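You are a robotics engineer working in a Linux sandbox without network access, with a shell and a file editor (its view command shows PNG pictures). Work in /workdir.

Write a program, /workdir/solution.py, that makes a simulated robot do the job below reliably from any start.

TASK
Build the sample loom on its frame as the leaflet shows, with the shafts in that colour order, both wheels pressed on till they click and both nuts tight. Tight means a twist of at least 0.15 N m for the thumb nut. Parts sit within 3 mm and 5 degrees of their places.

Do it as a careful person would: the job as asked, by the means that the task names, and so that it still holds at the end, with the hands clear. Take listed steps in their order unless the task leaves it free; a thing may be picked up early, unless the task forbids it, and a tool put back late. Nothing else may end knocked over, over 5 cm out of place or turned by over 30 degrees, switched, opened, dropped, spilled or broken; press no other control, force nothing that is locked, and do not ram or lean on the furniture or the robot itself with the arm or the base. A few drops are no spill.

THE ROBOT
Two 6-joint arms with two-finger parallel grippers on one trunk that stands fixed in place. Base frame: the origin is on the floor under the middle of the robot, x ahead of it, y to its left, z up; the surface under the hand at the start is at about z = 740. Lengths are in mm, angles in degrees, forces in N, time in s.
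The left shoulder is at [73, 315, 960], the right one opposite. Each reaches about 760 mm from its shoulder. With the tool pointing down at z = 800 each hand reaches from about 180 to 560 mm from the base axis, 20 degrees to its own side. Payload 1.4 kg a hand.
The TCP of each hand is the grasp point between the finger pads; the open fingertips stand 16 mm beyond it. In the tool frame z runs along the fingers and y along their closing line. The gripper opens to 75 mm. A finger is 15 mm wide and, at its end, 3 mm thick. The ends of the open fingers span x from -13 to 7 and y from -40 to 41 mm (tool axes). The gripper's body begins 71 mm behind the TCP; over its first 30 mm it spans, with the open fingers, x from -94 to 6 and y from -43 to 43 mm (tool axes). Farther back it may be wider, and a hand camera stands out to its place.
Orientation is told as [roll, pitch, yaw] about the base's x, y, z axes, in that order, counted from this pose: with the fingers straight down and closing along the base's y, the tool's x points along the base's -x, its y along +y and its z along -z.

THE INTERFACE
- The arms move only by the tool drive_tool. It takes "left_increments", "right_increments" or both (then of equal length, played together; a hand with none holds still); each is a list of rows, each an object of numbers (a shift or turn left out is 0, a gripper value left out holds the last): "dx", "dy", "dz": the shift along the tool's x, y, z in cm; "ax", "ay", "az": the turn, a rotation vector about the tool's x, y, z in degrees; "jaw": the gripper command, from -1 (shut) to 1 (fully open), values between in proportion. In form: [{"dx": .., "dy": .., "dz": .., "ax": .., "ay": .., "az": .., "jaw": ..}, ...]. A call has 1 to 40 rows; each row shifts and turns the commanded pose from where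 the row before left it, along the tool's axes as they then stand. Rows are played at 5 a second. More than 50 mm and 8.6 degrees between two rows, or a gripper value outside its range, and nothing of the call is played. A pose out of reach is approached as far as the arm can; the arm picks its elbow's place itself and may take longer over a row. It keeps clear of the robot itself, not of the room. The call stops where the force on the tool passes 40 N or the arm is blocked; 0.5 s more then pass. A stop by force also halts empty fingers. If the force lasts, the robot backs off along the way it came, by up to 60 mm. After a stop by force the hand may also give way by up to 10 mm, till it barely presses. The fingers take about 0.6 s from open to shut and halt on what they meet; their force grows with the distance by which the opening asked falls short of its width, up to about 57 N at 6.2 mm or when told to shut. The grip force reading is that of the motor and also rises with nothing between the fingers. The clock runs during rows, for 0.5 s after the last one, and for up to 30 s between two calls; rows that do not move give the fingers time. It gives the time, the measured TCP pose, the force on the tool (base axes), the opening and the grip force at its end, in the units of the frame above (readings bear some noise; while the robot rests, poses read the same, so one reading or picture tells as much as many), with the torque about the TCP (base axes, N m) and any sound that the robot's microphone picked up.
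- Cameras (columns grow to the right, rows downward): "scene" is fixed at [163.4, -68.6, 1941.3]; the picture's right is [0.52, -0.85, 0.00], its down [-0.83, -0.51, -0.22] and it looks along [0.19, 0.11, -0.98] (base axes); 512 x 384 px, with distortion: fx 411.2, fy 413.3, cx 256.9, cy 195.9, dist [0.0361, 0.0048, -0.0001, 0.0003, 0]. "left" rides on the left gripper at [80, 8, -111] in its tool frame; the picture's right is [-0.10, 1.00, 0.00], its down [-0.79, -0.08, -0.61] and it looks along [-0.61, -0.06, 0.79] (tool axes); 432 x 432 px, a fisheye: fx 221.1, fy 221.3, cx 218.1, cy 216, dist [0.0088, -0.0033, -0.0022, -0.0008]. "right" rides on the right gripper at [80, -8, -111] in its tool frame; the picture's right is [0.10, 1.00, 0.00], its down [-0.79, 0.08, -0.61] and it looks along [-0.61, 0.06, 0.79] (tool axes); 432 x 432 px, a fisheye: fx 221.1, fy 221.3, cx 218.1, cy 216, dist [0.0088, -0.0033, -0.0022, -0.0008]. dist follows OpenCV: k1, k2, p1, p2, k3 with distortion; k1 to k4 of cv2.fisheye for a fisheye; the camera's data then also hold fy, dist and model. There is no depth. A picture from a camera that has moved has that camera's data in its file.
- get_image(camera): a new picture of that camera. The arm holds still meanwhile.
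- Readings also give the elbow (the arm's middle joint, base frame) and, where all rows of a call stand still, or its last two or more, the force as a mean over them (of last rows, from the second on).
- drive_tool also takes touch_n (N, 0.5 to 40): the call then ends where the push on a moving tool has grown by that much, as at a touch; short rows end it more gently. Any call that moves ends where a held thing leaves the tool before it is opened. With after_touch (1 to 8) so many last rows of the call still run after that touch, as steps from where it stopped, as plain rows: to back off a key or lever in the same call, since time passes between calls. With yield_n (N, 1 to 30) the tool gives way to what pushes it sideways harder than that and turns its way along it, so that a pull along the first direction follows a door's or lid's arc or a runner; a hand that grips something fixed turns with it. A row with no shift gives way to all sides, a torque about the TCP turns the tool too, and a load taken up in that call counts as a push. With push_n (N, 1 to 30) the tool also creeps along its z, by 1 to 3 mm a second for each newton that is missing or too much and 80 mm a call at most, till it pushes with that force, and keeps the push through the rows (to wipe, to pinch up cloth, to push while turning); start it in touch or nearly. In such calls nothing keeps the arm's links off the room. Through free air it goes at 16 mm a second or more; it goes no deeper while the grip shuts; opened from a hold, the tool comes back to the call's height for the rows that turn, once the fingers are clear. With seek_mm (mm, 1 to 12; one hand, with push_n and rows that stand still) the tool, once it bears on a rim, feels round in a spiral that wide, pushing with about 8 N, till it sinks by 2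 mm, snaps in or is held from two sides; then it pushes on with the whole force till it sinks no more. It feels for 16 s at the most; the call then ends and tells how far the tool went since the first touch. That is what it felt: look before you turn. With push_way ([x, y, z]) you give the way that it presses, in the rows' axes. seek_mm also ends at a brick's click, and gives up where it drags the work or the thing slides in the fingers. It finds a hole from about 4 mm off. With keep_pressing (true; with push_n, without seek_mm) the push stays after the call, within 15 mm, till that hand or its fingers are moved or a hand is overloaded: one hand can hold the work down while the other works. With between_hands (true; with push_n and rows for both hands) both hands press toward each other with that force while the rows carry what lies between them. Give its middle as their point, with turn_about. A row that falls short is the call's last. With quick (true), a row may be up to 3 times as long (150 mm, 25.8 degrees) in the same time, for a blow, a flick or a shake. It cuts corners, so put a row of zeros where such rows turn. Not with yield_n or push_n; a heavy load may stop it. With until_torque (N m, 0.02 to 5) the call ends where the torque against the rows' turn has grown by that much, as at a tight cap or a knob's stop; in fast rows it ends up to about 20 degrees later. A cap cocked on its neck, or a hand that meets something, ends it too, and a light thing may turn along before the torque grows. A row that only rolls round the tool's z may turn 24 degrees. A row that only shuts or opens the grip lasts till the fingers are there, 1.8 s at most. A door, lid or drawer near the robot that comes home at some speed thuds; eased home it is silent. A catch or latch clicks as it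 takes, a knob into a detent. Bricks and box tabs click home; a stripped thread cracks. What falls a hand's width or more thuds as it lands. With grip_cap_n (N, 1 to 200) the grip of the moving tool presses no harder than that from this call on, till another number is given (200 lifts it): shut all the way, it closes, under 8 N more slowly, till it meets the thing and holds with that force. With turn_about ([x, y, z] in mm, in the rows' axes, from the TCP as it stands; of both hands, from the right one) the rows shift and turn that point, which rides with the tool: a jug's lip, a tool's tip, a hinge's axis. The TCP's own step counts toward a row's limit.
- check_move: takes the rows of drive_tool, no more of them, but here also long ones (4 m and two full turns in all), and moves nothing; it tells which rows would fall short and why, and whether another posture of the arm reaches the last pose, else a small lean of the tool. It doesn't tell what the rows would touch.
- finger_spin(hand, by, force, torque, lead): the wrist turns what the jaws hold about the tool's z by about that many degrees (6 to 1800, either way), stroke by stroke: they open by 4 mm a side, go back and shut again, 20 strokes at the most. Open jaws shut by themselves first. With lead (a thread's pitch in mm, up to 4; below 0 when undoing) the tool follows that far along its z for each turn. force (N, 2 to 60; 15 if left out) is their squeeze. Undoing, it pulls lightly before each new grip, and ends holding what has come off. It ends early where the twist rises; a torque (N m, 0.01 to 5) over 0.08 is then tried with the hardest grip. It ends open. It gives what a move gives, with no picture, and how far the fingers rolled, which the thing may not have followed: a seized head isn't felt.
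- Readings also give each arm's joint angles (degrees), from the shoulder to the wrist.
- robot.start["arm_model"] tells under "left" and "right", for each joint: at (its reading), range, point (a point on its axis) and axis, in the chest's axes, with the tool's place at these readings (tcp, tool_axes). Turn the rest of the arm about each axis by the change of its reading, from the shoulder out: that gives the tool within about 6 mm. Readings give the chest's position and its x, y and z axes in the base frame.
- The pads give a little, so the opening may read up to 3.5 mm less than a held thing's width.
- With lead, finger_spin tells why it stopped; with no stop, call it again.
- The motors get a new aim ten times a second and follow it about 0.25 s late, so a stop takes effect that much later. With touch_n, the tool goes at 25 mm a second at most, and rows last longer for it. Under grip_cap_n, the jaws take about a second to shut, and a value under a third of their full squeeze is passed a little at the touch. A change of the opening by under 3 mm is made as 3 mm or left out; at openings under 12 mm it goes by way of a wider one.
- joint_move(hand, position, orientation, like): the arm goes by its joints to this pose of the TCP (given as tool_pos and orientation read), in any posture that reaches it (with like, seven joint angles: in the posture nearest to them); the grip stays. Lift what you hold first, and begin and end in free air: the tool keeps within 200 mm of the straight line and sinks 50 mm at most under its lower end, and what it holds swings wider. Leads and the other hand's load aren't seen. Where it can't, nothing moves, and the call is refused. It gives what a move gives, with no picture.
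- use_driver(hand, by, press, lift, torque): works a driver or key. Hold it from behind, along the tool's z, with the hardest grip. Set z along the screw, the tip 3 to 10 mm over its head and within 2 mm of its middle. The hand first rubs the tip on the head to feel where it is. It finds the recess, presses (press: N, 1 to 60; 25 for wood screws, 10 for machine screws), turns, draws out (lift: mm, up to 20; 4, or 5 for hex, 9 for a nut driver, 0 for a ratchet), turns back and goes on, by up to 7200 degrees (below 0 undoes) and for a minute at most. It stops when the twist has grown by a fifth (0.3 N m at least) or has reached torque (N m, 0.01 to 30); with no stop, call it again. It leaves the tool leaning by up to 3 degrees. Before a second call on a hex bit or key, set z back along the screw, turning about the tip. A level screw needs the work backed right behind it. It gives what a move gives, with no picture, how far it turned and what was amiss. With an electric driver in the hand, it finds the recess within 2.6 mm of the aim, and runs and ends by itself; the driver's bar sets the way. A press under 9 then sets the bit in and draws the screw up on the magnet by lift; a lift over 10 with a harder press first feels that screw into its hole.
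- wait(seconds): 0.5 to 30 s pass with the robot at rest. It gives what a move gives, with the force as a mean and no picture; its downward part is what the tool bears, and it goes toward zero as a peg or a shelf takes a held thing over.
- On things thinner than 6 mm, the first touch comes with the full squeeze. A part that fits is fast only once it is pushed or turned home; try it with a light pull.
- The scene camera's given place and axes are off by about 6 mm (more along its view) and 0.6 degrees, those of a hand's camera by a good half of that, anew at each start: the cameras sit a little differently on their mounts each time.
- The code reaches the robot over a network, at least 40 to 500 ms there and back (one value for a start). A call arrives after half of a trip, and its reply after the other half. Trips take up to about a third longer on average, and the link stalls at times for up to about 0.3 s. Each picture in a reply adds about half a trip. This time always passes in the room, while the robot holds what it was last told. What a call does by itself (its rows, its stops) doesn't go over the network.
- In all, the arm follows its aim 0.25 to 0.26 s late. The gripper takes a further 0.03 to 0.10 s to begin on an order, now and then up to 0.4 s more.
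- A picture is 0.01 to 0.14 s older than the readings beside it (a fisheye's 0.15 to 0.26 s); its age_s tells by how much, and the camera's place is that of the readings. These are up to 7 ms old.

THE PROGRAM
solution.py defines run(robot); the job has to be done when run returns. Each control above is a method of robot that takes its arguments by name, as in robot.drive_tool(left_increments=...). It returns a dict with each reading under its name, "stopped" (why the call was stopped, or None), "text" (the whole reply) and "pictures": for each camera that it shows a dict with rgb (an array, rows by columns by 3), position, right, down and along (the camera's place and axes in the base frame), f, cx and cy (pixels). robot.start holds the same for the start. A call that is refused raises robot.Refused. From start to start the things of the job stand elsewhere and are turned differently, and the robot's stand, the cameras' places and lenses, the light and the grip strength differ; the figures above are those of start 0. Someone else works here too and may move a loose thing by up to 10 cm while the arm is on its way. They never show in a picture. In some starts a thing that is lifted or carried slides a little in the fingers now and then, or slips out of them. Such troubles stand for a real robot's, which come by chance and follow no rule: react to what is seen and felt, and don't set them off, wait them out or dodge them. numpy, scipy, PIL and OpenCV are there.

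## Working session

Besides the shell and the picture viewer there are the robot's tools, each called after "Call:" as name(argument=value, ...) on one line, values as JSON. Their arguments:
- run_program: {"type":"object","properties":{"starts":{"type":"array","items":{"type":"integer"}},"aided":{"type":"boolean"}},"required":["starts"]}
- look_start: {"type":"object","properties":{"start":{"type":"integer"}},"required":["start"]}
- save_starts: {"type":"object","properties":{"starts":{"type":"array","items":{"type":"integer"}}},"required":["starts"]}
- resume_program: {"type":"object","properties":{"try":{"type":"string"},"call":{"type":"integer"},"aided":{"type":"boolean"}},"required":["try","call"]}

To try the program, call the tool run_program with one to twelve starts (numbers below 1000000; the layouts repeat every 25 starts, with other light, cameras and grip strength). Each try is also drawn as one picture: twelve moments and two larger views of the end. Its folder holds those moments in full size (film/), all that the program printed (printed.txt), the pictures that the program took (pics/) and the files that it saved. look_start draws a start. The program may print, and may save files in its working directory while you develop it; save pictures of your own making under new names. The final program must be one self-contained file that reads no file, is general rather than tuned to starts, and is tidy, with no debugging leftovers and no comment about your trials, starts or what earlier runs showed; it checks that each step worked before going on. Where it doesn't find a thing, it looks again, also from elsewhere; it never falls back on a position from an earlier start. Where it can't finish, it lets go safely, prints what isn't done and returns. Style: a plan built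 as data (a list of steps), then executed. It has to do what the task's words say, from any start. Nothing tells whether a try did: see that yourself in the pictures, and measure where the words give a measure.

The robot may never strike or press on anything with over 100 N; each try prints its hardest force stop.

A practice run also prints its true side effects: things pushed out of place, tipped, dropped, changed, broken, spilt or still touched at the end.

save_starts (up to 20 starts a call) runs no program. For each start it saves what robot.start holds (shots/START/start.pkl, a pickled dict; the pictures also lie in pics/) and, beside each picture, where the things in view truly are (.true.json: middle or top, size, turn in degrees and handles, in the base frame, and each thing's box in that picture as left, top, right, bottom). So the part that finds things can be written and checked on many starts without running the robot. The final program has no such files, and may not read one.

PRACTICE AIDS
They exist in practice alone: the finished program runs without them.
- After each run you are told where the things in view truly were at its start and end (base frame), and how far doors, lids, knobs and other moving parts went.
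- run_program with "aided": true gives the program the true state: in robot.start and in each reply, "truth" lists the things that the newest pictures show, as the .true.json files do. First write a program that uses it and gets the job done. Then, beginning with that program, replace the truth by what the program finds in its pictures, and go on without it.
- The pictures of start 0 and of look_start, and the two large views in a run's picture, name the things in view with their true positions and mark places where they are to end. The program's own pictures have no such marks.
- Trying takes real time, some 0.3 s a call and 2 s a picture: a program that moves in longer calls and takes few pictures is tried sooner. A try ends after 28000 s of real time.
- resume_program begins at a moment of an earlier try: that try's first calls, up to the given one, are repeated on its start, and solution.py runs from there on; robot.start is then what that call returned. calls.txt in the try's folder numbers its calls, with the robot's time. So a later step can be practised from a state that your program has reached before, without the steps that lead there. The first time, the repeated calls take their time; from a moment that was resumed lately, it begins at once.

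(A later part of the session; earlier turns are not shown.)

```bash
cd /workdir; ls; wc -l src/*.py; cat src/plan.py
```

```text
a1.py
a2.py
a3.py
a4.py
ba.pkl
ba.py
cam.py
d1.py
d2.py
d3.py
d4.py
d5.py
d6.py
d7.py
d8.py
d9.py
dev.py
devrun.py
dfull.py
dims.json
dims2.json
e1.py
e2.py
ec.py
fit.pkl
fitdims.py
lg.sh
mk.sh
mkbuild.py
mock.py
ortho.py
ov.py
pics
plot.py
pm.py
reach.py
rep.py
rp.py
runs
sfm.py
sh2.py
sheet.py
shots
solution.py
src
src_033
src_034
src_035
start0
strays.py
t1.py
t10.py
t11.py
t12.py
t13.py
t14.py
t15.py
t16.py
t17.py
t18.py
t19.py
t2.py
t3.py
t4.py
t5.py
t6.py
t7.py
t8.py
t9.py
v
w1.py
w2.py
w3.py
w4.py
z1.py
z2.py
z3.py
zoom.py
zoom2.py
   161 src/arm.py
   159 src/belief.py
   391 src/bench.py
   742 src/build.py
    63 src/geo.py
    97 src/grasps.py
    89 src/hand.py
    55 src/kin.py
    96 src/kit.py
    23 src/main.py
   245 src/plan.py
    64 src/search.py
   127 src/shapes.py
    33 src/steps.py
   121 src/track.py
   142 src/vis.py
  2608 total
from grasps import *

# ---------------------------------------------------------------- choosing holds, meeting places and routes
LIFT, RELEASE_ROOM, PASS_COST = 45.0, 6.5, 5.0
Hold = collections.namedtuple("Hold", "cost arm grasp")


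def backed(tool, distance=BACK_OFF, back=-Z):
    """Tool poses drawn back along a way in their own axes."""
    out = tool.copy()
    out[..., :3, 3] += distance * (tool[..., :3, :3] * back[..., None, :]).sum(-1)
    return out


def balls_of(arm, q=None, opening=None):
    """Balls that cover an arm and what it holds, at joint angles q."""
    q = arm.joints if q is None else q
    balls = arm_balls(arm.hand, q, arm.opening if opening is None else opening)
    if arm.load is None:
        return balls
    return np.vstack([balls, as_balls(apply(forward(arm.hand, q) @ arm.load.value, arm.load.shape.skin), 1.0)])


def picking_stops(tool, back, room=JAW_ROOM, run=BACK_OFF):
    """The poses that a hand goes through to take a part, each with the room left between part and jaws."""
    return [(backed(tool, distance, back), room) for distance in (0, run, run / 2)] + [(shifted(tool, Z * LIFT), 0)]


def placing_stops(hover, turns, tool, back):
    """The same for fitting a part from where it hovers, and turning it there."""
    return [(turn @ tool, RELEASE_ROOM) for turn in [np.eye(4), *turns]] + [
        (shifted(tool, hover), 0), (shifted(tool, hover / 2), 0), (backed(tool, 35, back), RELEASE_ROOM)]


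class Access:
    """How well an arm can use each grasp on a part at some place. Reach is worked out at once, room when asked for.

    effort adds a cost for the joint angles at the first stop; spare scales the margins that are asked for."""

    def __init__(self, arm, kind, place, grasps, stops, bodies, effort=None, spare=1.0):
        self.arm, self.grasps, self.bodies, self.effort, self.least, self.known = arm, grasps, bodies, effort, 1.8 * spare ** 2, {}
        self.turns, extra = map(np.array, zip(*symmetries(kind)))
        tools, self.rooms = zip(*stops(place @ self.turns @ np.array([grasp.tool for grasp in grasps])[:, None],
                                       np.array([grasp.back for grasp in grasps])[:, None]))
        self.joints, margin = arm.solve(np.stack(tools, 2))
        self.strain = np.where(margin.min(2) > 3 * spare, 12 / np.maximum(margin.min(2), 1) + extra, np.inf)
        self.bound = self.strain.min(1)

    def best(self, number):
        """The least cost of a grasp over the part's symmetries (infinite if there is no room), and that symmetry."""
        if number not in self.known:
            best = np.inf, None
            for k in np.argsort(self.strain[number]):
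                if self.strain[number, k] >= best[0] - 0.2:
                    break
                cost, gap = self.strain[number, k] + (self.effort(self.joints[number, k, 0]) if self.effort else 0), 10.0
                for q, room in zip(self.joints[number, k], self.rooms):
                    if gap > self.least and cost + 9 / gap - 0.9 < best[0]:
                        gap = clearance(arm_balls(self.arm.hand, q, min(self.grasps[number].width + room, 75)), self.bodies, gap)
                if gap > self.least and cost + 9 / gap - 0.9 < best[0]:
                    best = cost + 9 / gap - 0.9, self.turns[k]
            self.known[number] = best
        return self.known[number]

    def hold(self, number, weight):
        """The hold by a grasp, with the part's symmetry worked in."""
        (cost, turn), grasp = self.best(number), self.grasps[number]
        return Hold(cost + weight * grasp.cost, self.arm, grasp._replace(tool=turn @ grasp.tool))

    def holds(self, weight):
        """The best hold of each family."""
        found = {}
        for number, grasp in enumerate(self.grasps):
            if grasp.family not in found and np.isfinite(self.bound[number]) and np.isfinite(self.best(number)[0]):
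                found[grasp.family] = self.hold(number, weight)
        return list(found.values())


def direct_holds(pickings, placings):
    """The best hold with which one of the arms can both take a part and fit it, in a list; an empty list if there is none."""
    found = []
    for picking, placing in zip(pickings, placings):
        bounds = picking.bound + placing.bound + 3 * np.array([grasp.cost for grasp in picking.grasps])
        for number in np.argsort(bounds):
            if bounds[number] >= (found[0].cost if found else np.inf):
                break
            if np.isfinite(placing.best(number)[0]) and np.isfinite(picking.best(number)[0]):
                hold = picking.hold(number, 3)
                found = [min(found + [hold._replace(cost=hold.cost + placing.best(number)[0])], key=lambda h: h.cost)]
    return found


def hands_fit(a, b):
    """Whether two hands can hold one part by these grasps, and come and go."""
    for step, distances in ((40, [0]), (13, (0, 30))):
        swept = [np.vstack([moved_balls(backed(g.tool, d), hand_balls(min(g.width + JAW_ROOM, 75), step)) for d in distances]) for g in (a, b)]
        if gap_between(*swept, 12) < 11:
            return False
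    return True


MEETING_TURNS = Rotation.random(1500, random_state=0).as_matrix()
MEETING_SPOTS = np.random.default_rng(0).uniform((260, -90, 960), (470, 90, 1160), (1500, 3))


def meeting_place(giver, taker, shape, bodies):
    """A pose in free air for a part at which both holds are within easy reach, or None."""
    places = np.tile(np.eye(4), (len(MEETING_TURNS), 1, 1))
    places[:, :3, :3] = MEETING_TURNS
    places[:, :3, 3] = MEETING_SPOTS - MEETING_TURNS @ (giver.grasp.tool[:3, 3] + taker.grasp.tool[:3, 3]) / 2
    joints, margins = zip(*(hold.arm.solve(backed(places @ hold.grasp.tool, d)) for hold in (giver, taker) for d in (0, BACK_OFF)))
    margin = np.min(margins, 0)
    for k in np.argsort(-margin)[:min(12, (margin > 8).sum())]:
        a, a_back, b, b_back = (arm_balls(hold.arm.hand, q[k], hold.grasp.width) for hold, q in zip((giver, giver, taker, taker), joints))
        if clearance(np.vstack([a, a_back, b, b_back, as_balls(apply(places[k], shape.skin))]), bodies) > 25 and (
                min(gap_between(a, b), gap_between(a_back, b), gap_between(a, b_back)) > 11):
            return places[k]
    return None


def relay(part, firsts, lasts, bodies):
    """The cheapest chain of holds found from one of firsts to one of lasts, passed from hand to hand up to three times."""
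    turns = [turn for turn, _ in symmetries(part.kind)[::2 if part.kind in ROUND_ABOUT else 1]]

    def turned(holds):
        return [hold._replace(grasp=hold.grasp._replace(tool=turn @ hold.grasp.tool)) for hold in holds for turn in turns]

    def passes(chains, holds, scatter):
        """Longer chains, cheap ones first."""
        costs = np.add.outer([sum(h.cost for h in chain) for chain in chains], [h.cost for h in holds])
        costs += scatter * np.random.default_rng(0).uniform(size=costs.shape)
        costs[np.equal.outer([chain[-1].arm.hand for chain in chains], [h.arm.hand for h in holds])] = np.inf
        tried = 0
        for i, j in zip(*np.unravel_index(np.argsort(costs, None)[:min(5000, np.isfinite(costs).sum())], costs.shape)):
            if tried < 150 and hands_fit(chains[i][-1].grasp, holds[j].grasp):
                tried += 1
                if meeting_place(chains[i][-1], holds[j], part.shape, bodies) is not None:
                    yield chains[i] + [holds[j]]

    chains, lasts = [[hold] for hold in firsts], turned(lasts)
    for _ in range(3 if firsts and lasts else 0):
        found = [chain for scatter in (0.3, 6) for chain in itertools.islice(passes(chains, lasts, scatter), 1)]
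        if found:
            return min(found, key=lambda chain: sum(h.cost for h in chain))
        between = [Hold(grasp.cost, arm, grasp) for grasp in grasps_on(part.kind, part.shape) for arm in (firsts[0].arm, firsts[0].arm.other)]
        chains = list(itertools.islice(passes(chains, turned(between), 4), 40))
        if not chains:
            break
    return []


class Router:
    """Finds a free way for an arm, as legs: each a list of joint angles and the room (mm) kept along it."""
    ROOMY = 27.0

    def __init__(self, arm, bodies, opening, rng):
        self.arm, self.bodies, self.opening, self.rng, self.other = arm, bodies, opening, rng, balls_of(arm.other)
        self.ends, self.wish = [], self.ROOMY

    def gaps(self, q):
        """The room to each body, to the other arm, and above whatever may lie about on the table."""
        balls = balls_of(self.arm, q, self.opening)
        return np.array([*(clearance(balls, [body]) for body in self.bodies), gap_between(balls, self.other),
                         (balls[:, 2] - balls[:, 3]).min() - TABLE_Z - 30]).clip(None, 30)

    def free(self, q):
        """Whether there is the room wished for; less will do near an end that has less."""
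        position = forward(self.arm.hand, q)[:3, 3]
        needed = [gaps - 1.5 + self.wish / 120 * max(np.linalg.norm(position - end) - 25, 0) for end, gaps in self.ends]
        return (self.gaps(q) >= np.min(needed, 0).clip(None, self.wish)).all()

    def advance(self, a, b):
        """The free part of the line from a to b, as steps."""
        return list(itertools.takewhile(self.free, steps_between(self.arm.hand, a, b, 14, 3.5)))

    def joined(self, a, b):
        steps = steps_between(self.arm.hand, a, b, 14, 3.5)
        return all(self.free(steps[i]) for i in self.rng.permutation(len(steps)))

    def escape(self, q):
        """Joint angles along a straight line from a tight spot to a roomier one."""
        tool, least = forward(self.arm.hand, q), (self.gaps(q) - 1.5).clip(None, 12)
        best = -10 * min(self.gaps(q).min(), self.ROOMY), [q]
        for way in unit(np.array([Z, Z - tool[:3, 2], -tool[:3, 2], Z - 0.5 * X, Z - X])):
            path = [q]
            for distance in range(12, 220, 12):
                step, margin = self.arm.solve(shifted(tool, way * distance))
                gaps = self.gaps(step)
                if margin < 2.5 or (gaps < least).any() or distance - 10 * self.ROOMY > best[0]:
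                    break
                path = path + [step]
                best = min(best, (distance - 10 * min(gaps.min(), self.ROOMY), path), key=lambda option: option[0])
        return best[1]

    def sample(self, a, b):
        """Joint angles somewhere near the line from a to b, mostly higher up."""
        while True:
            size = self.rng.uniform(0.15, 1)
            tool = forward(self.arm.hand, a + self.rng.choice([0, 1, self.rng.uniform()]) * (b - a) + self.rng.normal(size=6) * size * 0.4)
            q, margin = self.arm.solve(shifted(tool, self.rng.normal((0, 0, 130), 70) * size))
            if margin > 5:
                return q

    def connect(self, a, b, tries):
        """Corners from a to b, by trees grown from both; None if they do not meet."""
        trees = [[a]], [[b]]

        def nearest(tree, q):
            return min(tree, key=lambda way: (way[-1] - q) ** 2 @ (4, 4, 3, 1.5, 1, 1))

        for k in range(tries):
            target = self.sample(a, b) if k else b
            way = nearest(trees[k % 2], target)
            steps = self.advance(way[-1], target)
            if steps:
                trees[k % 2].append(way + [steps[-1] if k == 0 else steps[len(steps) * 3 // 4]])
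                way = trees[k % 2][-1]
                other = nearest(trees[1 - k % 2], way[-1])
                if self.joined(way[-1], other[-1]):
                    return self.shortened(other + way[::-1] if k % 2 else way + other[::-1])
        return None

    def shortened(self, corners):
        for k in range(len(corners) - 2, 0, -1):
            if self.joined(corners[k - 1], corners[k + 1]):
                del corners[k]
        for k in [*range(1, len(corners) - 1)] * 2:
            nearer = (corners[k - 1] + 2 * corners[k] + corners[k + 1]) / 4
            if self.joined(corners[k - 1], nearer) and self.joined(nearer, corners[k + 1]):
                corners[k] = nearer
        return corners

    def legs(self, goal):
        start = self.arm.joints
        self.ends = [(forward(self.arm.hand, q)[:3, 3], self.gaps(q)) for q in (start, goal)]
        if self.joined(start, goal):
            return [([goal], self.wish)]
        out, back = self.escape(start), self.escape(goal)
        self.ends = [(forward(self.arm.hand, q)[:3, 3], self.gaps(q)) for q in (out[-1], back[-1])]
        for self.wish, tries in ((self.ROOMY, 150), (19, 200), (13, 400)):
            corners = self.connect(out[-1], back[-1], tries)
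            if corners:
                legs = [(out[1:], 9), *(([q], self.wish) for q in corners[1:]), (back[-2::-1], 9)]
                return [leg for leg in legs if leg[0]]
        raise Trouble(f"found no free way for the {self.arm.hand} arm")
```

```bash
cd /workdir; cat src/bench.py
```

```text
from plan import *

# ---------------------------------------------------------------- the workbench: what is on it, and looking at it
def aimed(position, heading, tilt):
    """A tool pose that leans forward from straight down by tilt, toward a heading (degrees)."""
    return pose(position, rot(Z * heading * DEG) @ rot(-Y * tilt * DEG) @ POINTING_DOWN)


PARKED = {hand: aimed((260, -520 * s, 1080), -35 * s, 25) for hand, s in SIDE.items()}
FIXTURE_AREAS = {"frame": ((300, 570), (-280, 80)), "tray": ((280, 550), (-610, -250)), "rack": ((160, 430), (50, 410)),
                 "leaflet": ((550, 820), (-340, 110))}
HOLDERS, CLUTTER_HEIGHT, BEHIND_RACK = ("frame", "tray", "rack"), 75, np.array([85, 85, 0])
SURVEY = [
    ("right", aimed((450, -100, 1010), 20, 18), "frame"), ("right", aimed((470, -430, 990), -10, 15), "tray"),
    ("right", aimed((420, -300, 1010), 55, 35), "frame"), ("right", aimed((420, -280, 1000), -55, 25), "tray"),
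    ("right", aimed((330, -450, 1000), 40, 50), "leaflet"), ("right", aimed((330, -200, 1010), -25, 40), None),
    ("left", aimed((440, 220, 1050), -10, 20), "rack"), ("left", aimed((400, 150, 1070), -70, 30), "frame"),
    ("left", aimed((440, 180, 1060), 25, 30), "rack"), ("left", aimed((300, 380, 1070), -35, 50), None),
    ("left", aimed((520, 100, 1060), -25, 40), "leaflet"), ("left", aimed((300, 120, 1080), 15, 40), None)]
IN_HOLDER, LYING_STILL = spread((1.2, 1.5, 0.3), (0.3, 0.5, 0.6)), spread((1.0, 1.0, 0.4), (0.3, 0.3, 0.6))
ON_SOMETHING, LEANING, STEADY = spread((5, 5, 6), (3, 3, 5)), spread((5, 5, 9), (9, 9, 6)), spread(0.15, 0.1)
PUSHED, ON_TABLE = spread((6, 6, 0), (0, 0, 2)), spread((20, 20, 0.2), (0.02, 0.02, 6))
ABSENT, PRESENT = 0.38, 0.53


def stances_of(part, ups):
    """The ways for a part to lie over the table's origin with one of these directions of its own upward."""
    found = []
    for up in ups:
        turn, axis = Rotation.align_vectors([Z], [up])[0].as_matrix(), ROUND_ABOUT.get(part.kind)
        corners = part.shape.bounds @ turn.T
        stance = pose((*-corners.mean(0)[:2], TABLE_Z + 6 - corners[:, 2].min()), turn)
        sweep = 1 if axis is not None and abs(axis @ up) > 0.9 else 180 if part.kind in (*REVERSIBLE, "wheel") and up @ Z > 0.9 else 360
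        found += [yawed(0, 0, 0, a) @ stance for a in range(0, sweep, 8)]
    return found


def resting_doubts(part, shift, turn):
    """Doubts about a part that rests on something, a little one and a wider one, and the level axes that they hold for."""
    tilt = 1.0 if np.ptp(apply(part.place, part.shape.skin)[:, 2]) > 60 or isinstance(part.parent, Arm) else 0.3
    doubts = [spread((s, s, s * tilt), (t * tilt, t * tilt, t)) for s, t in ((1, 1), (shift, turn))]
    return doubts, pose(part.shape.bounds.mean(0), part.place[:3, :3].T)


def resting_ups(part):
    """The directions of a part that may point upward once it has come to rest."""
    size = np.ptp(part.shape.bounds, axis=0)
    ups = [s * axis for axis, height in zip(np.eye(3), size) for s in both(1) if height < 2.2 * size.min()]
    if part.kind in ROUND_ABOUT:
        return [X, Y] if part.kind != "nut" else [Z, unit(X + Z), X]
    return ups


class Bench:
    def __init__(self, robot):
        self.belief, self.sounds, shapes = Belief(), [], kit_shapes()
        self.arms = {hand: Arm(self.belief, robot, hand, self.sounds) for hand in SIDE}
        self.arms["left"].other, self.arms["right"].other = self.arms["right"], self.arms["left"]
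        self.table = Thing(self.belief, "table", None, None, np.eye(4), spread(0, 0))
        self.table.loosen(spread((0, 0, 4), (0.7, 0.7, 0)), pose((100, 0, TABLE_Z)))
        self.fixtures = {kind: Thing(self.belief, kind, shapes[kind], self.table, np.eye(4), spread(0, 0)) for kind in HOLDERS}
        self.parts = {name: Thing(self.belief, kind, shapes[kind], self.fixtures[fixture], place, IN_HOLDER)
                      for name, (kind, fixture, place) in PACKING.items()}
        self.fixtures["leaflet"] = Thing(self.belief, "leaflet", shapes["leaflet"], self.table, np.eye(4), spread(0, 0))
        self.frame, self.scene, self.lay, self.rng = self.fixtures["frame"], [], {}, np.random.default_rng(0)

    def bodies(self, *without):
        """All that stands still, as (shape, pose)."""
        standing = [(t.shape, t.place) for t in self.scene if t not in without and not isinstance(t.parent, Arm)]
        return standing + [(TABLE, self.table.place), (STAND, np.eye(4))]

    def loads(self):
        return [(arm.load.shape, arm.load.place) for arm in self.arms.values() if arm.load is not None]

    def move(self, arm, tool, opening=None):
        """Take an arm to a tool pose through free air, setting its jaws on the way if there is room for that, else on arrival."""
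        goal, bodies = arm.reach([tool])[0], self.bodies()
        early = opening is None or min(clearance(balls_of(arm, None, w), bodies) for w in np.linspace(arm.opening, opening, 5)[1:]) > 6
        arm.travel(Router(arm, bodies, opening if early else None, self.rng).legs(goal), opening if early else None)
        if not early:
            arm.set_jaws(opening)

    def open_jaws(self, arm, *without):
        """Part the jaws as far as there is room, and stop pushing."""
        bodies, widths = self.bodies(*without), np.minimum(arm.opening + np.array([JAW_ROOM + 1, 14, 11, RELEASE_ROOM + 1.5]), 75)
        rooms = [clearance(as_balls(apply(arm.place, np.vstack(finger_points(width, 8)))), bodies, 3) for width in widths]
        arm.load = None
        arm.play([arm.command, arm.q, arm.q], next(w for w, room in zip(widths, rooms) if room >= rooms[-1] - 0.5), grip_cap_n=200)

    def finger_gaps(self, tool, opening):
        fingers = as_balls(apply(tool, np.vstack(finger_points(opening, 8))))
        return np.array([clearance(fingers, [body], 14) for body in self.bodies() + self.loads()])

    def way_out(self, arm):
        """The shift, backward or upward, that best frees an empty hand without bringing its fingers nearer to anything."""
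        bodies, other, options = self.bodies() + self.loads(), arm_balls(arm.other.hand, arm.other.joints, arm.other.opening), []
        least, first = min(clearance(balls_of(arm), bodies), 2.5) - 1.0, self.finger_gaps(arm.place, arm.opening).clip(None, 9)
        for share in (0, 0.15, 0.35, 0.65, 1):
            way, lost = unit(share * Z - (1 - share) * arm.place[:3, 2]), 0.0
            for distance in range(0, 121, 8):
                tool = shifted(arm.place, way * distance)
                (q, margin), gaps = arm.solve(tool), self.finger_gaps(tool, arm.opening)
                room = clearance(balls_of(arm, q), bodies, 14)
                if distance and (margin < 1 or room < least or gap_between(balls_of(arm, q), other) < 6):
                    break
                lost, free = max(lost, (first - gaps).max() - 0.7), min(gaps.min(), self.finger_gaps(tool, 0).min())
                options.append((distance + 20 * share * (distance > 0) + 35 * lost - 8 * free - 4 * room, way * distance))
        return min(options, key=lambda option: option[0])[1]

    def withdraw(self, arm):
        """Draw an empty hand out till nothing is between or close beside its fingers; a finger under a part is kept low."""
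        for _ in range(3):
            shift = self.way_out(arm)
            self.note("out", shift @ arm.place[:3, :3], self.finger_gaps(arm.place, 0).min())
            if shift.any():
                arm.glide(shifted(arm.place, shift), sink=8 * arm.place[2, 1] ** 2)
            if not shift.any() or clearance(balls_of(arm, None, 0), self.bodies() + self.loads()) > 9:
                break

    def park(self, arm):
        if arm.miss(PARKED[arm.hand]) > 40:
            self.move(arm, PARKED[arm.hand])

    def make_room(self, arm, tool):
        """Park the other arm unless it is well clear of this arm's way to a pose."""
        way = np.linspace(arm.joints, arm.solve(tool)[0], 6)
        if min(gap_between(balls_of(arm, q), balls_of(arm.other), 90) for q in way) < 80:
            self.park(arm.other)

    def snap(self, *arms):
        """New pictures from the arms' cameras, once these have come to rest."""
        arms[0].call("wait", seconds=0.5)
        pictures = []
        for arm in arms:
            arm.lens = arm.call("get_image", camera=arm.hand)["pictures"][arm.hand]
            pictures.append(Picture(arm.lens, functools.partial(hands_mask, arm=arm)))
        return pictures

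    def landmarks(self, arm, *without):
        near = [t for t in self.scene if t.kind in HOLDERS or np.linalg.norm(t.place[:3, 3] - arm.camera.place[:3, 3]) < 420]
        return [t for t in near if t not in without and t.kind != "leaflet" and not isinstance(t.parent, Arm)]

    def orient(self, arm, picture, *without):
        """Correct an arm's errors by the things that stand still; a poor fit is tried again with more doubt."""
        before, best = self.belief.save(), None
        for arm_doubt, frame_doubt in ((0, 0), (3, 0), (1, 1)):
            self.belief.restore(before)
            arm.doubt(arm_doubt)
            self.frame.loosen(PUSHED * frame_doubt)
            fit = track(self.belief, picture, arm.camera, self.scene, self.landmarks(arm, *without), 0.35)
            frame = fit.each.get(self.frame, Fit(0, 0.0, {}))
            share = min(fit.share, frame.share + 0.08) if frame.seen > 40 else fit.share
            if best is None or share > max(best[0] + 0.05, 0.35):
                best = share, fit, self.belief.save()
            if best[0] > 0.68 or fit.seen < 20 or (arm_doubt and frame.seen <= 40):
                break
        self.belief.restore(best[2])
        for thing, fit in best[1].each.items():
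            if thing.kind in HOLDERS and fit.seen > 70 and fit.share < 0.3:
                self.find_moved(thing, arm, picture)
        return best[1]

    def find_moved(self, holder, arm, picture):
        """Search a picture for a holder that does not show where it stood."""
        group = [holder] + [thing for thing in self.scene if thing.parent is holder]
        stances = [yawed(0, 0, 0, a) @ pose((0, 0, TABLE_Z), holder.value[:3, :3]) for a in range(-15, 16, 3)]
        region = holder.value[:2, 3:] + both(135)
        search(self.belief, picture, arm.camera, self.scene, self.table, holder, group, stances, region, ON_TABLE, 0.6)
        self.note("moved?", holder.kind, picture.share)

    def look(self, arms, part, doubts, axes=np.eye(4), slides=()):
        """Fit a part to new pictures, trying each doubt about its pose and each slide; tells how much should show and the share found."""
        pictures = self.snap(*arms)
        for arm, picture in zip(arms, pictures):
            self.orient(arm, picture, part)
        before, best = self.belief.save(), None
        for doubt, slide in [(doubt, np.zeros(3)) for doubt in doubts] + [(doubts[-1], slide) for slide in slides]:
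            part.value = shifted(part.value, slide)
            part.loosen(doubt, axes)
            fits = sorted(zip(arms, pictures), key=lambda view: -self.in_view(part, *view))
            fits = [track(self.belief, picture, arm.camera, self.scene, [part], ABSENT) for arm, picture in fits]
            seen = sum(fit.seen for fit in fits)
            share = sum(fit.seen * fit.share for fit in fits) / (seen + 1)
            if best is None or share > best[0] + 0.08:
                best = share, self.belief.save(), seen
                how = ("", "WIDE", f"SLID {slide}")[(doubt is not doubts[0]) + bool(slide.any())]  #dev
            self.belief.restore(before)
            if best[0] > 0.75 or (doubt is doubts[-1] and best[2] < 35 and best[0] > PRESENT):
                break
        self.belief.restore(best[1])
        self.note("look", part, pictures, (*best, how))
        return Fit(best[2], best[0], {})

    def in_view(self, part, arm, picture):
        bodies = [(t.shape, t.place) for t in self.scene]
        return boldness(visible_edges(picture, arm.camera.place, bodies, [self.scene.index(part)])).sum()

    def note(self, *what):  #dev
        pass  #dev
  #dev
    def lookouts(self, arm, points, count, ranges, shunned=()):
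        """Tool poses, with their joint angles, clear of the shunned sets of balls, from which an arm's camera has one of the points in view."""
        rng, size = self.rng, 25000
        cameras = np.tile(np.eye(4), (size, 1, 1))
        cameras[:, :3, :3] = Rotation.random(size, random_state=rng).as_matrix()
        sights = unit(np.c_[rng.uniform(-0.4, 0.4, size), rng.uniform(-0.7, -0.15, size), np.ones(size)])
        toward = np.einsum("nij,nj->ni", cameras[:, :3, :3], sights)
        cameras[:, :3, 3] = rng.choice([*points, points.mean(0)], size) - toward * rng.uniform(*ranges, (size, 1))
        tools = cameras @ inv(arm.camera.value)
        joints, margin = arm.solve(tools)
        bodies = self.bodies()

        def free(k):
            balls = balls_of(arm, joints[k])
            return ((balls[:, 2] - balls[:, 3]).min() > TABLE_Z + CLUTTER_HEIGHT and clearance(balls, bodies) > 24
                    and all(gap_between(balls, other, 45) > 40 for other in shunned))

        return [(tools[k], joints[k]) for k in itertools.islice(filter(free, np.flatnonzero((margin > 6) & (toward[:, 2] < 0.1))), count)]

    def watch(self, arm, part, points, way):
        """Take an arm's camera to where it will best tell how points on a part lie on the frame, out of the other arm's way (tool poses)."""
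        shunned = [balls_of(arm.other, q) for q in [None, *arm.other.solve(np.array(way))[0]]]
        choices = self.lookouts(arm, apply(part.place, points), 45 if part.kind == "nut" else 20, (130, 380), shunned)
        choices.sort(key=lambda choice: self.doubt_after(arm, choice[1], part, points, self.frame) + 0.004 * np.abs(choice[1] - arm.joints).sum())
        for tool, _ in choices[:3]:
            with contextlib.suppress(Trouble):
                return self.move(arm, tool, 75)
        raise Trouble(f"found no place for the {arm.hand} arm to look from")

    def doubt_after(self, arm, q, part, points, reference):
        """How unsure (mm) the points would be after a picture from these joint angles."""
        saved, reading = self.belief.save(), arm.q
        arm.q = arm.reading_at(q)
        arm.slacken(0.0)
        part.loosen(spread(1.2, 0.6))
        picture = Picture(arm.lens, functools.partial(hands_mask, arm=arm))
        edges, _, rows, gain = linearised(self.belief, picture, arm.camera, self.scene, [part, reference])
        weight = boldness(edges) / (EDGE_SIGMA ** 2 * SAMPLES_PER_FACT * 2)
        self.belief.learn(gain, np.eye(rows.shape[1]) + rows.T @ (rows * weight[:, None]))
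        link = part.relative_to(reference)[1]
        links = np.vstack([adjoint(pose(-np.array(point, float)))[:3] @ link for point in points])
        doubt = np.sqrt(np.trace(links @ self.belief.cov @ links.T) / len(points))
        self.belief.restore(saved)
        arm.q = reading
        return doubt

    def shown(self, arm, picture, tool, points):
        """How well (0 if not at all) each point would show in an arm's camera from a tool pose."""
        camera = tool @ arm.camera.value
        local = apply(inv(camera), points)
        ranges = np.linalg.norm(local, axis=1)
        free = cast([(t.shape, t.place) for t in self.scene], camera, unit(local))[0] > ranges - 12
        return free * (picture.clearance(picture.project(local)) > 12) * np.minimum(300 * (camera[2, 3] - points[:, 2]) / ranges ** 2, 1)

    def go_and_see(self, points, weights, avoid=None):
        """Move the arm whose camera can show these points best, not from a place to avoid. Gives the arm and how well each shows."""
        pictures = {arm: Picture(arm.lens, functools.partial(own_hand_mask, arm=arm)) for arm in self.arms.values() if arm.load is None}
        views = [(arm, tool, self.shown(arm, picture, tool, points)) for arm, picture in pictures.items()
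                 for tool, _ in self.lookouts(arm, points, 25, (180, 380))
                 if avoid is None or np.linalg.norm((tool @ arm.camera.value)[:3, 3] - avoid) > 130]
        if not views:
            raise Trouble("found no place to look from")
        arm, tool, shown = max(views, key=lambda view: view[2] @ weights)
        self.make_room(arm, tool)
        self.move(arm, tool, 75)
        return arm, shown

    def see(self, part, avoid=None):
        """Move an arm to where its camera shows a part well, and give that arm."""
        points = apply(part.place, part.shape.skin[::len(part.shape.skin) // 30 + 1])
        return self.go_and_see(points, np.ones(len(points)), avoid)[0]

    def confirm(self, part, avoid=None, shift=6, slides=()):
        """Look at a part from a new side, and from another if that leaves doubt; tells whether it is there."""
        for _ in range(2):
            arm, before = self.see(part, avoid), part.value
            share = self.look([arm], part, *resting_doubts(part, shift, 3), slides).share
            if not ABSENT - 0.08 < share < PRESENT:
                break
            avoid, part.value = arm.camera.place[:3, 3], before
        return share >= PRESENT

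    def stand_level(self, part):
        """Set a nut that was found about upright square on what lies under it."""
        place = inv(self.table.place) @ part.place
        if part.kind == "nut" and place[2, 2] > 0.9:
            floor = cast(self.bodies(part), pose(part.place[:3, 3] + 10 * Z), -Z[None])[0][0]
            if abs(floor - 10) < 5:
                part.put(self.table, pose(place[:3, 3] - Z * (floor - 10)), LYING_STILL)

    def tell_way_round(self, part, last):
        """Weigh, over views from several sides, the ways round that a part may lie; tells whether they bear out any of them."""
        middle, quarters = LOOKALIKES[part.kind]
        turns = [pose(Z * middle, Rotation.from_euler("xyz", np.array(way) * np.pi / 2).as_matrix()) @ pose(-Z * middle)
                 for way in itertools.product(*quarters)]
        scores, chosen, eye = np.array([np.trace(last[:3, :3].T @ (part.place @ turn)[:3, :3]) for turn in turns]), 0, None
        for _ in range(4):
            arm = self.see(part, eye)
            (picture,), eye = self.snap(arm), arm.camera.place[:3, 3]
            self.orient(arm, picture, part)
            before, outcomes = self.belief.save(), []
            for k, turn in enumerate(turns):
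                part.put(self.table, part.value @ inv(turns[chosen]) @ turn, np.zeros(6))
                part.loosen(spread(3, 2.5), pose(Z * middle))
                fit = track(self.belief, picture, arm.camera, self.scene, [part], ABSENT)
                scores[k] += fit.seen * (max(fit.share, ABSENT) - 0.55)
                outcomes.append(self.belief.save())
                self.belief.restore(before)
            chosen = scores.argmax()
            self.belief.restore(outcomes[chosen])
            self.note("way round", scores, part.place[:3, 3], rotvec(part.place[:3, :3]) / DEG)
        return scores.max() > 8

    def rests(self, part, shift=0.0):
        """Whether a part, shifted, would lie on something rather than in it or in the air."""
        return -7 < clearance(as_balls(apply(part.place, part.shape.skin) + shift), self.bodies(part)) < 7

    def find(self, part, reach, stances, doubt, views, ruled_out):
        """Search for a part round the place where it was last known to be; a second view tells how high it lies."""
        self.scene, last = [thing for thing in self.scene if thing is not part], inv(self.table.place) @ part.place
        region = apply(last, part.shape.bounds.mean(0))[:2, None] + both(reach)
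        points = apply(self.table.place, [(x, y, TABLE_Z + 18) for x in np.linspace(*region[0], 8) for y in np.linspace(*region[1], 8)])
        weights = np.exp(-(np.linalg.norm(points - points.mean(0), axis=1) / reach) ** 2)
        for _ in range(views):
            arm, shown = self.go_and_see(points, weights)
            weights *= 1 - 0.9 * shown
            picture, = self.snap(arm)
            self.orient(arm, picture)
            found = search(self.belief, picture, arm.camera, self.scene + [part], self.table, part, [part], stances, region, doubt,
                           PRESENT, ruled_out)
            self.note("found", part, [picture])
            if found:
                self.scene.append(part)
                eye = arm.camera.place[:3, 3]
                slides = np.outer(np.arange(-76, 100, 9), unit(eye - apply(part.place, part.shape.bounds.mean(0))))
                if self.confirm(part, eye, 3, [slide for slide in slides if self.rests(part, slide)]) and self.rests(part):
                    self.stand_level(part)
                    if part.kind not in LOOKALIKES or self.tell_way_round(part, self.table.place @ last):
                        return True
                    ruled_out.append(apply(part.place, part.shape.bounds.mean(0)))
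                self.scene.remove(part)
        part.put(self.table, last, ON_SOMETHING)
        return False

    def find_again(self, part):
        """Look where a part last lay, then round about, lying as it did, then lying in any way, higher up and farther off."""
        last = inv(self.table.place) @ part.place
        lay = self.lay.get(part, last)
        if np.linalg.norm((last - lay)[:2, 3]) < 60:
            if part in self.lay:
                part.put(self.table, lay, LYING_STILL)
            self.scene.append(part)
            if self.confirm(part):
                return self.stand_level(part)
            part.put(self.table, shifted(last, BEHIND_RACK * (part.kind == "nut" and part not in self.lay)), ON_SOMETHING)
        up = np.eye(3)[np.abs(lay[2, :3]).argmax()]
        as_before, any_way = stances_of(part, [up * np.sign(up @ lay[2, :3])]), stances_of(part, resting_ups(part))
        ruled_out, searches = [], [
            (135, as_before, ON_SOMETHING, 3), *[(270, as_before, ON_SOMETHING, 4)] * (part not in self.lay), (225, any_way, LEANING, 3),
            (135, shifted(np.array(any_way), 55 * Z), LEANING, 3), *[(450, any_way, ON_SOMETHING, 6)] * (part.kind in ROUND_ABOUT)]
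        if not any(self.find(part, *plan, ruled_out) for plan in searches):
            raise Trouble("did not find it")

    def survey(self):
        """Find the frame, the tray and the rack, and learn the arms' errors from views all round."""
        for arm in self.arms.values():
            arm.jump(arm.q + np.array([0, 0, -4, -6, 0, 0]) * DEG)
        self.park(self.arms["left"])
        for hand, tool, kind in SURVEY:
            arm = self.arms[hand]
            self.park(arm.other)
            self.move(arm, tool, 75)
            picture, = self.snap(arm)
            fixture = self.fixtures.get(kind)
            if fixture is not None and fixture not in self.scene:
                group = [fixture] + [t for t in self.parts.values() if t.parent is fixture and t.kind not in ("top", "nut")]
                stances = [yawed(0, 0, TABLE_Z, a) @ (LEAFLET_LEAN if kind == "leaflet" else np.eye(4)) for a in range(-15, 16, 3)]
                if kind == "leaflet":
                    self.orient(arm, picture)
                if search(self.belief, picture, arm.camera, self.scene + group, self.table, fixture, group, stances, FIXTURE_AREAS[kind], ON_TABLE, 0.45):
                    self.scene += group
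                self.note("found", fixture, [picture])
            elif self.scene:
                fit = self.orient(arm, picture)  #dev
                self.note("survey", fit, [picture])
                #final self.orient(arm, picture)
        missing = [kind for kind in HOLDERS if self.fixtures[kind] not in self.scene]
        if missing:
            raise Trouble("did not find the " + " or the ".join(missing))
        with contextlib.suppress(Trouble):
            self.find_again(self.parts["castle top"])
```

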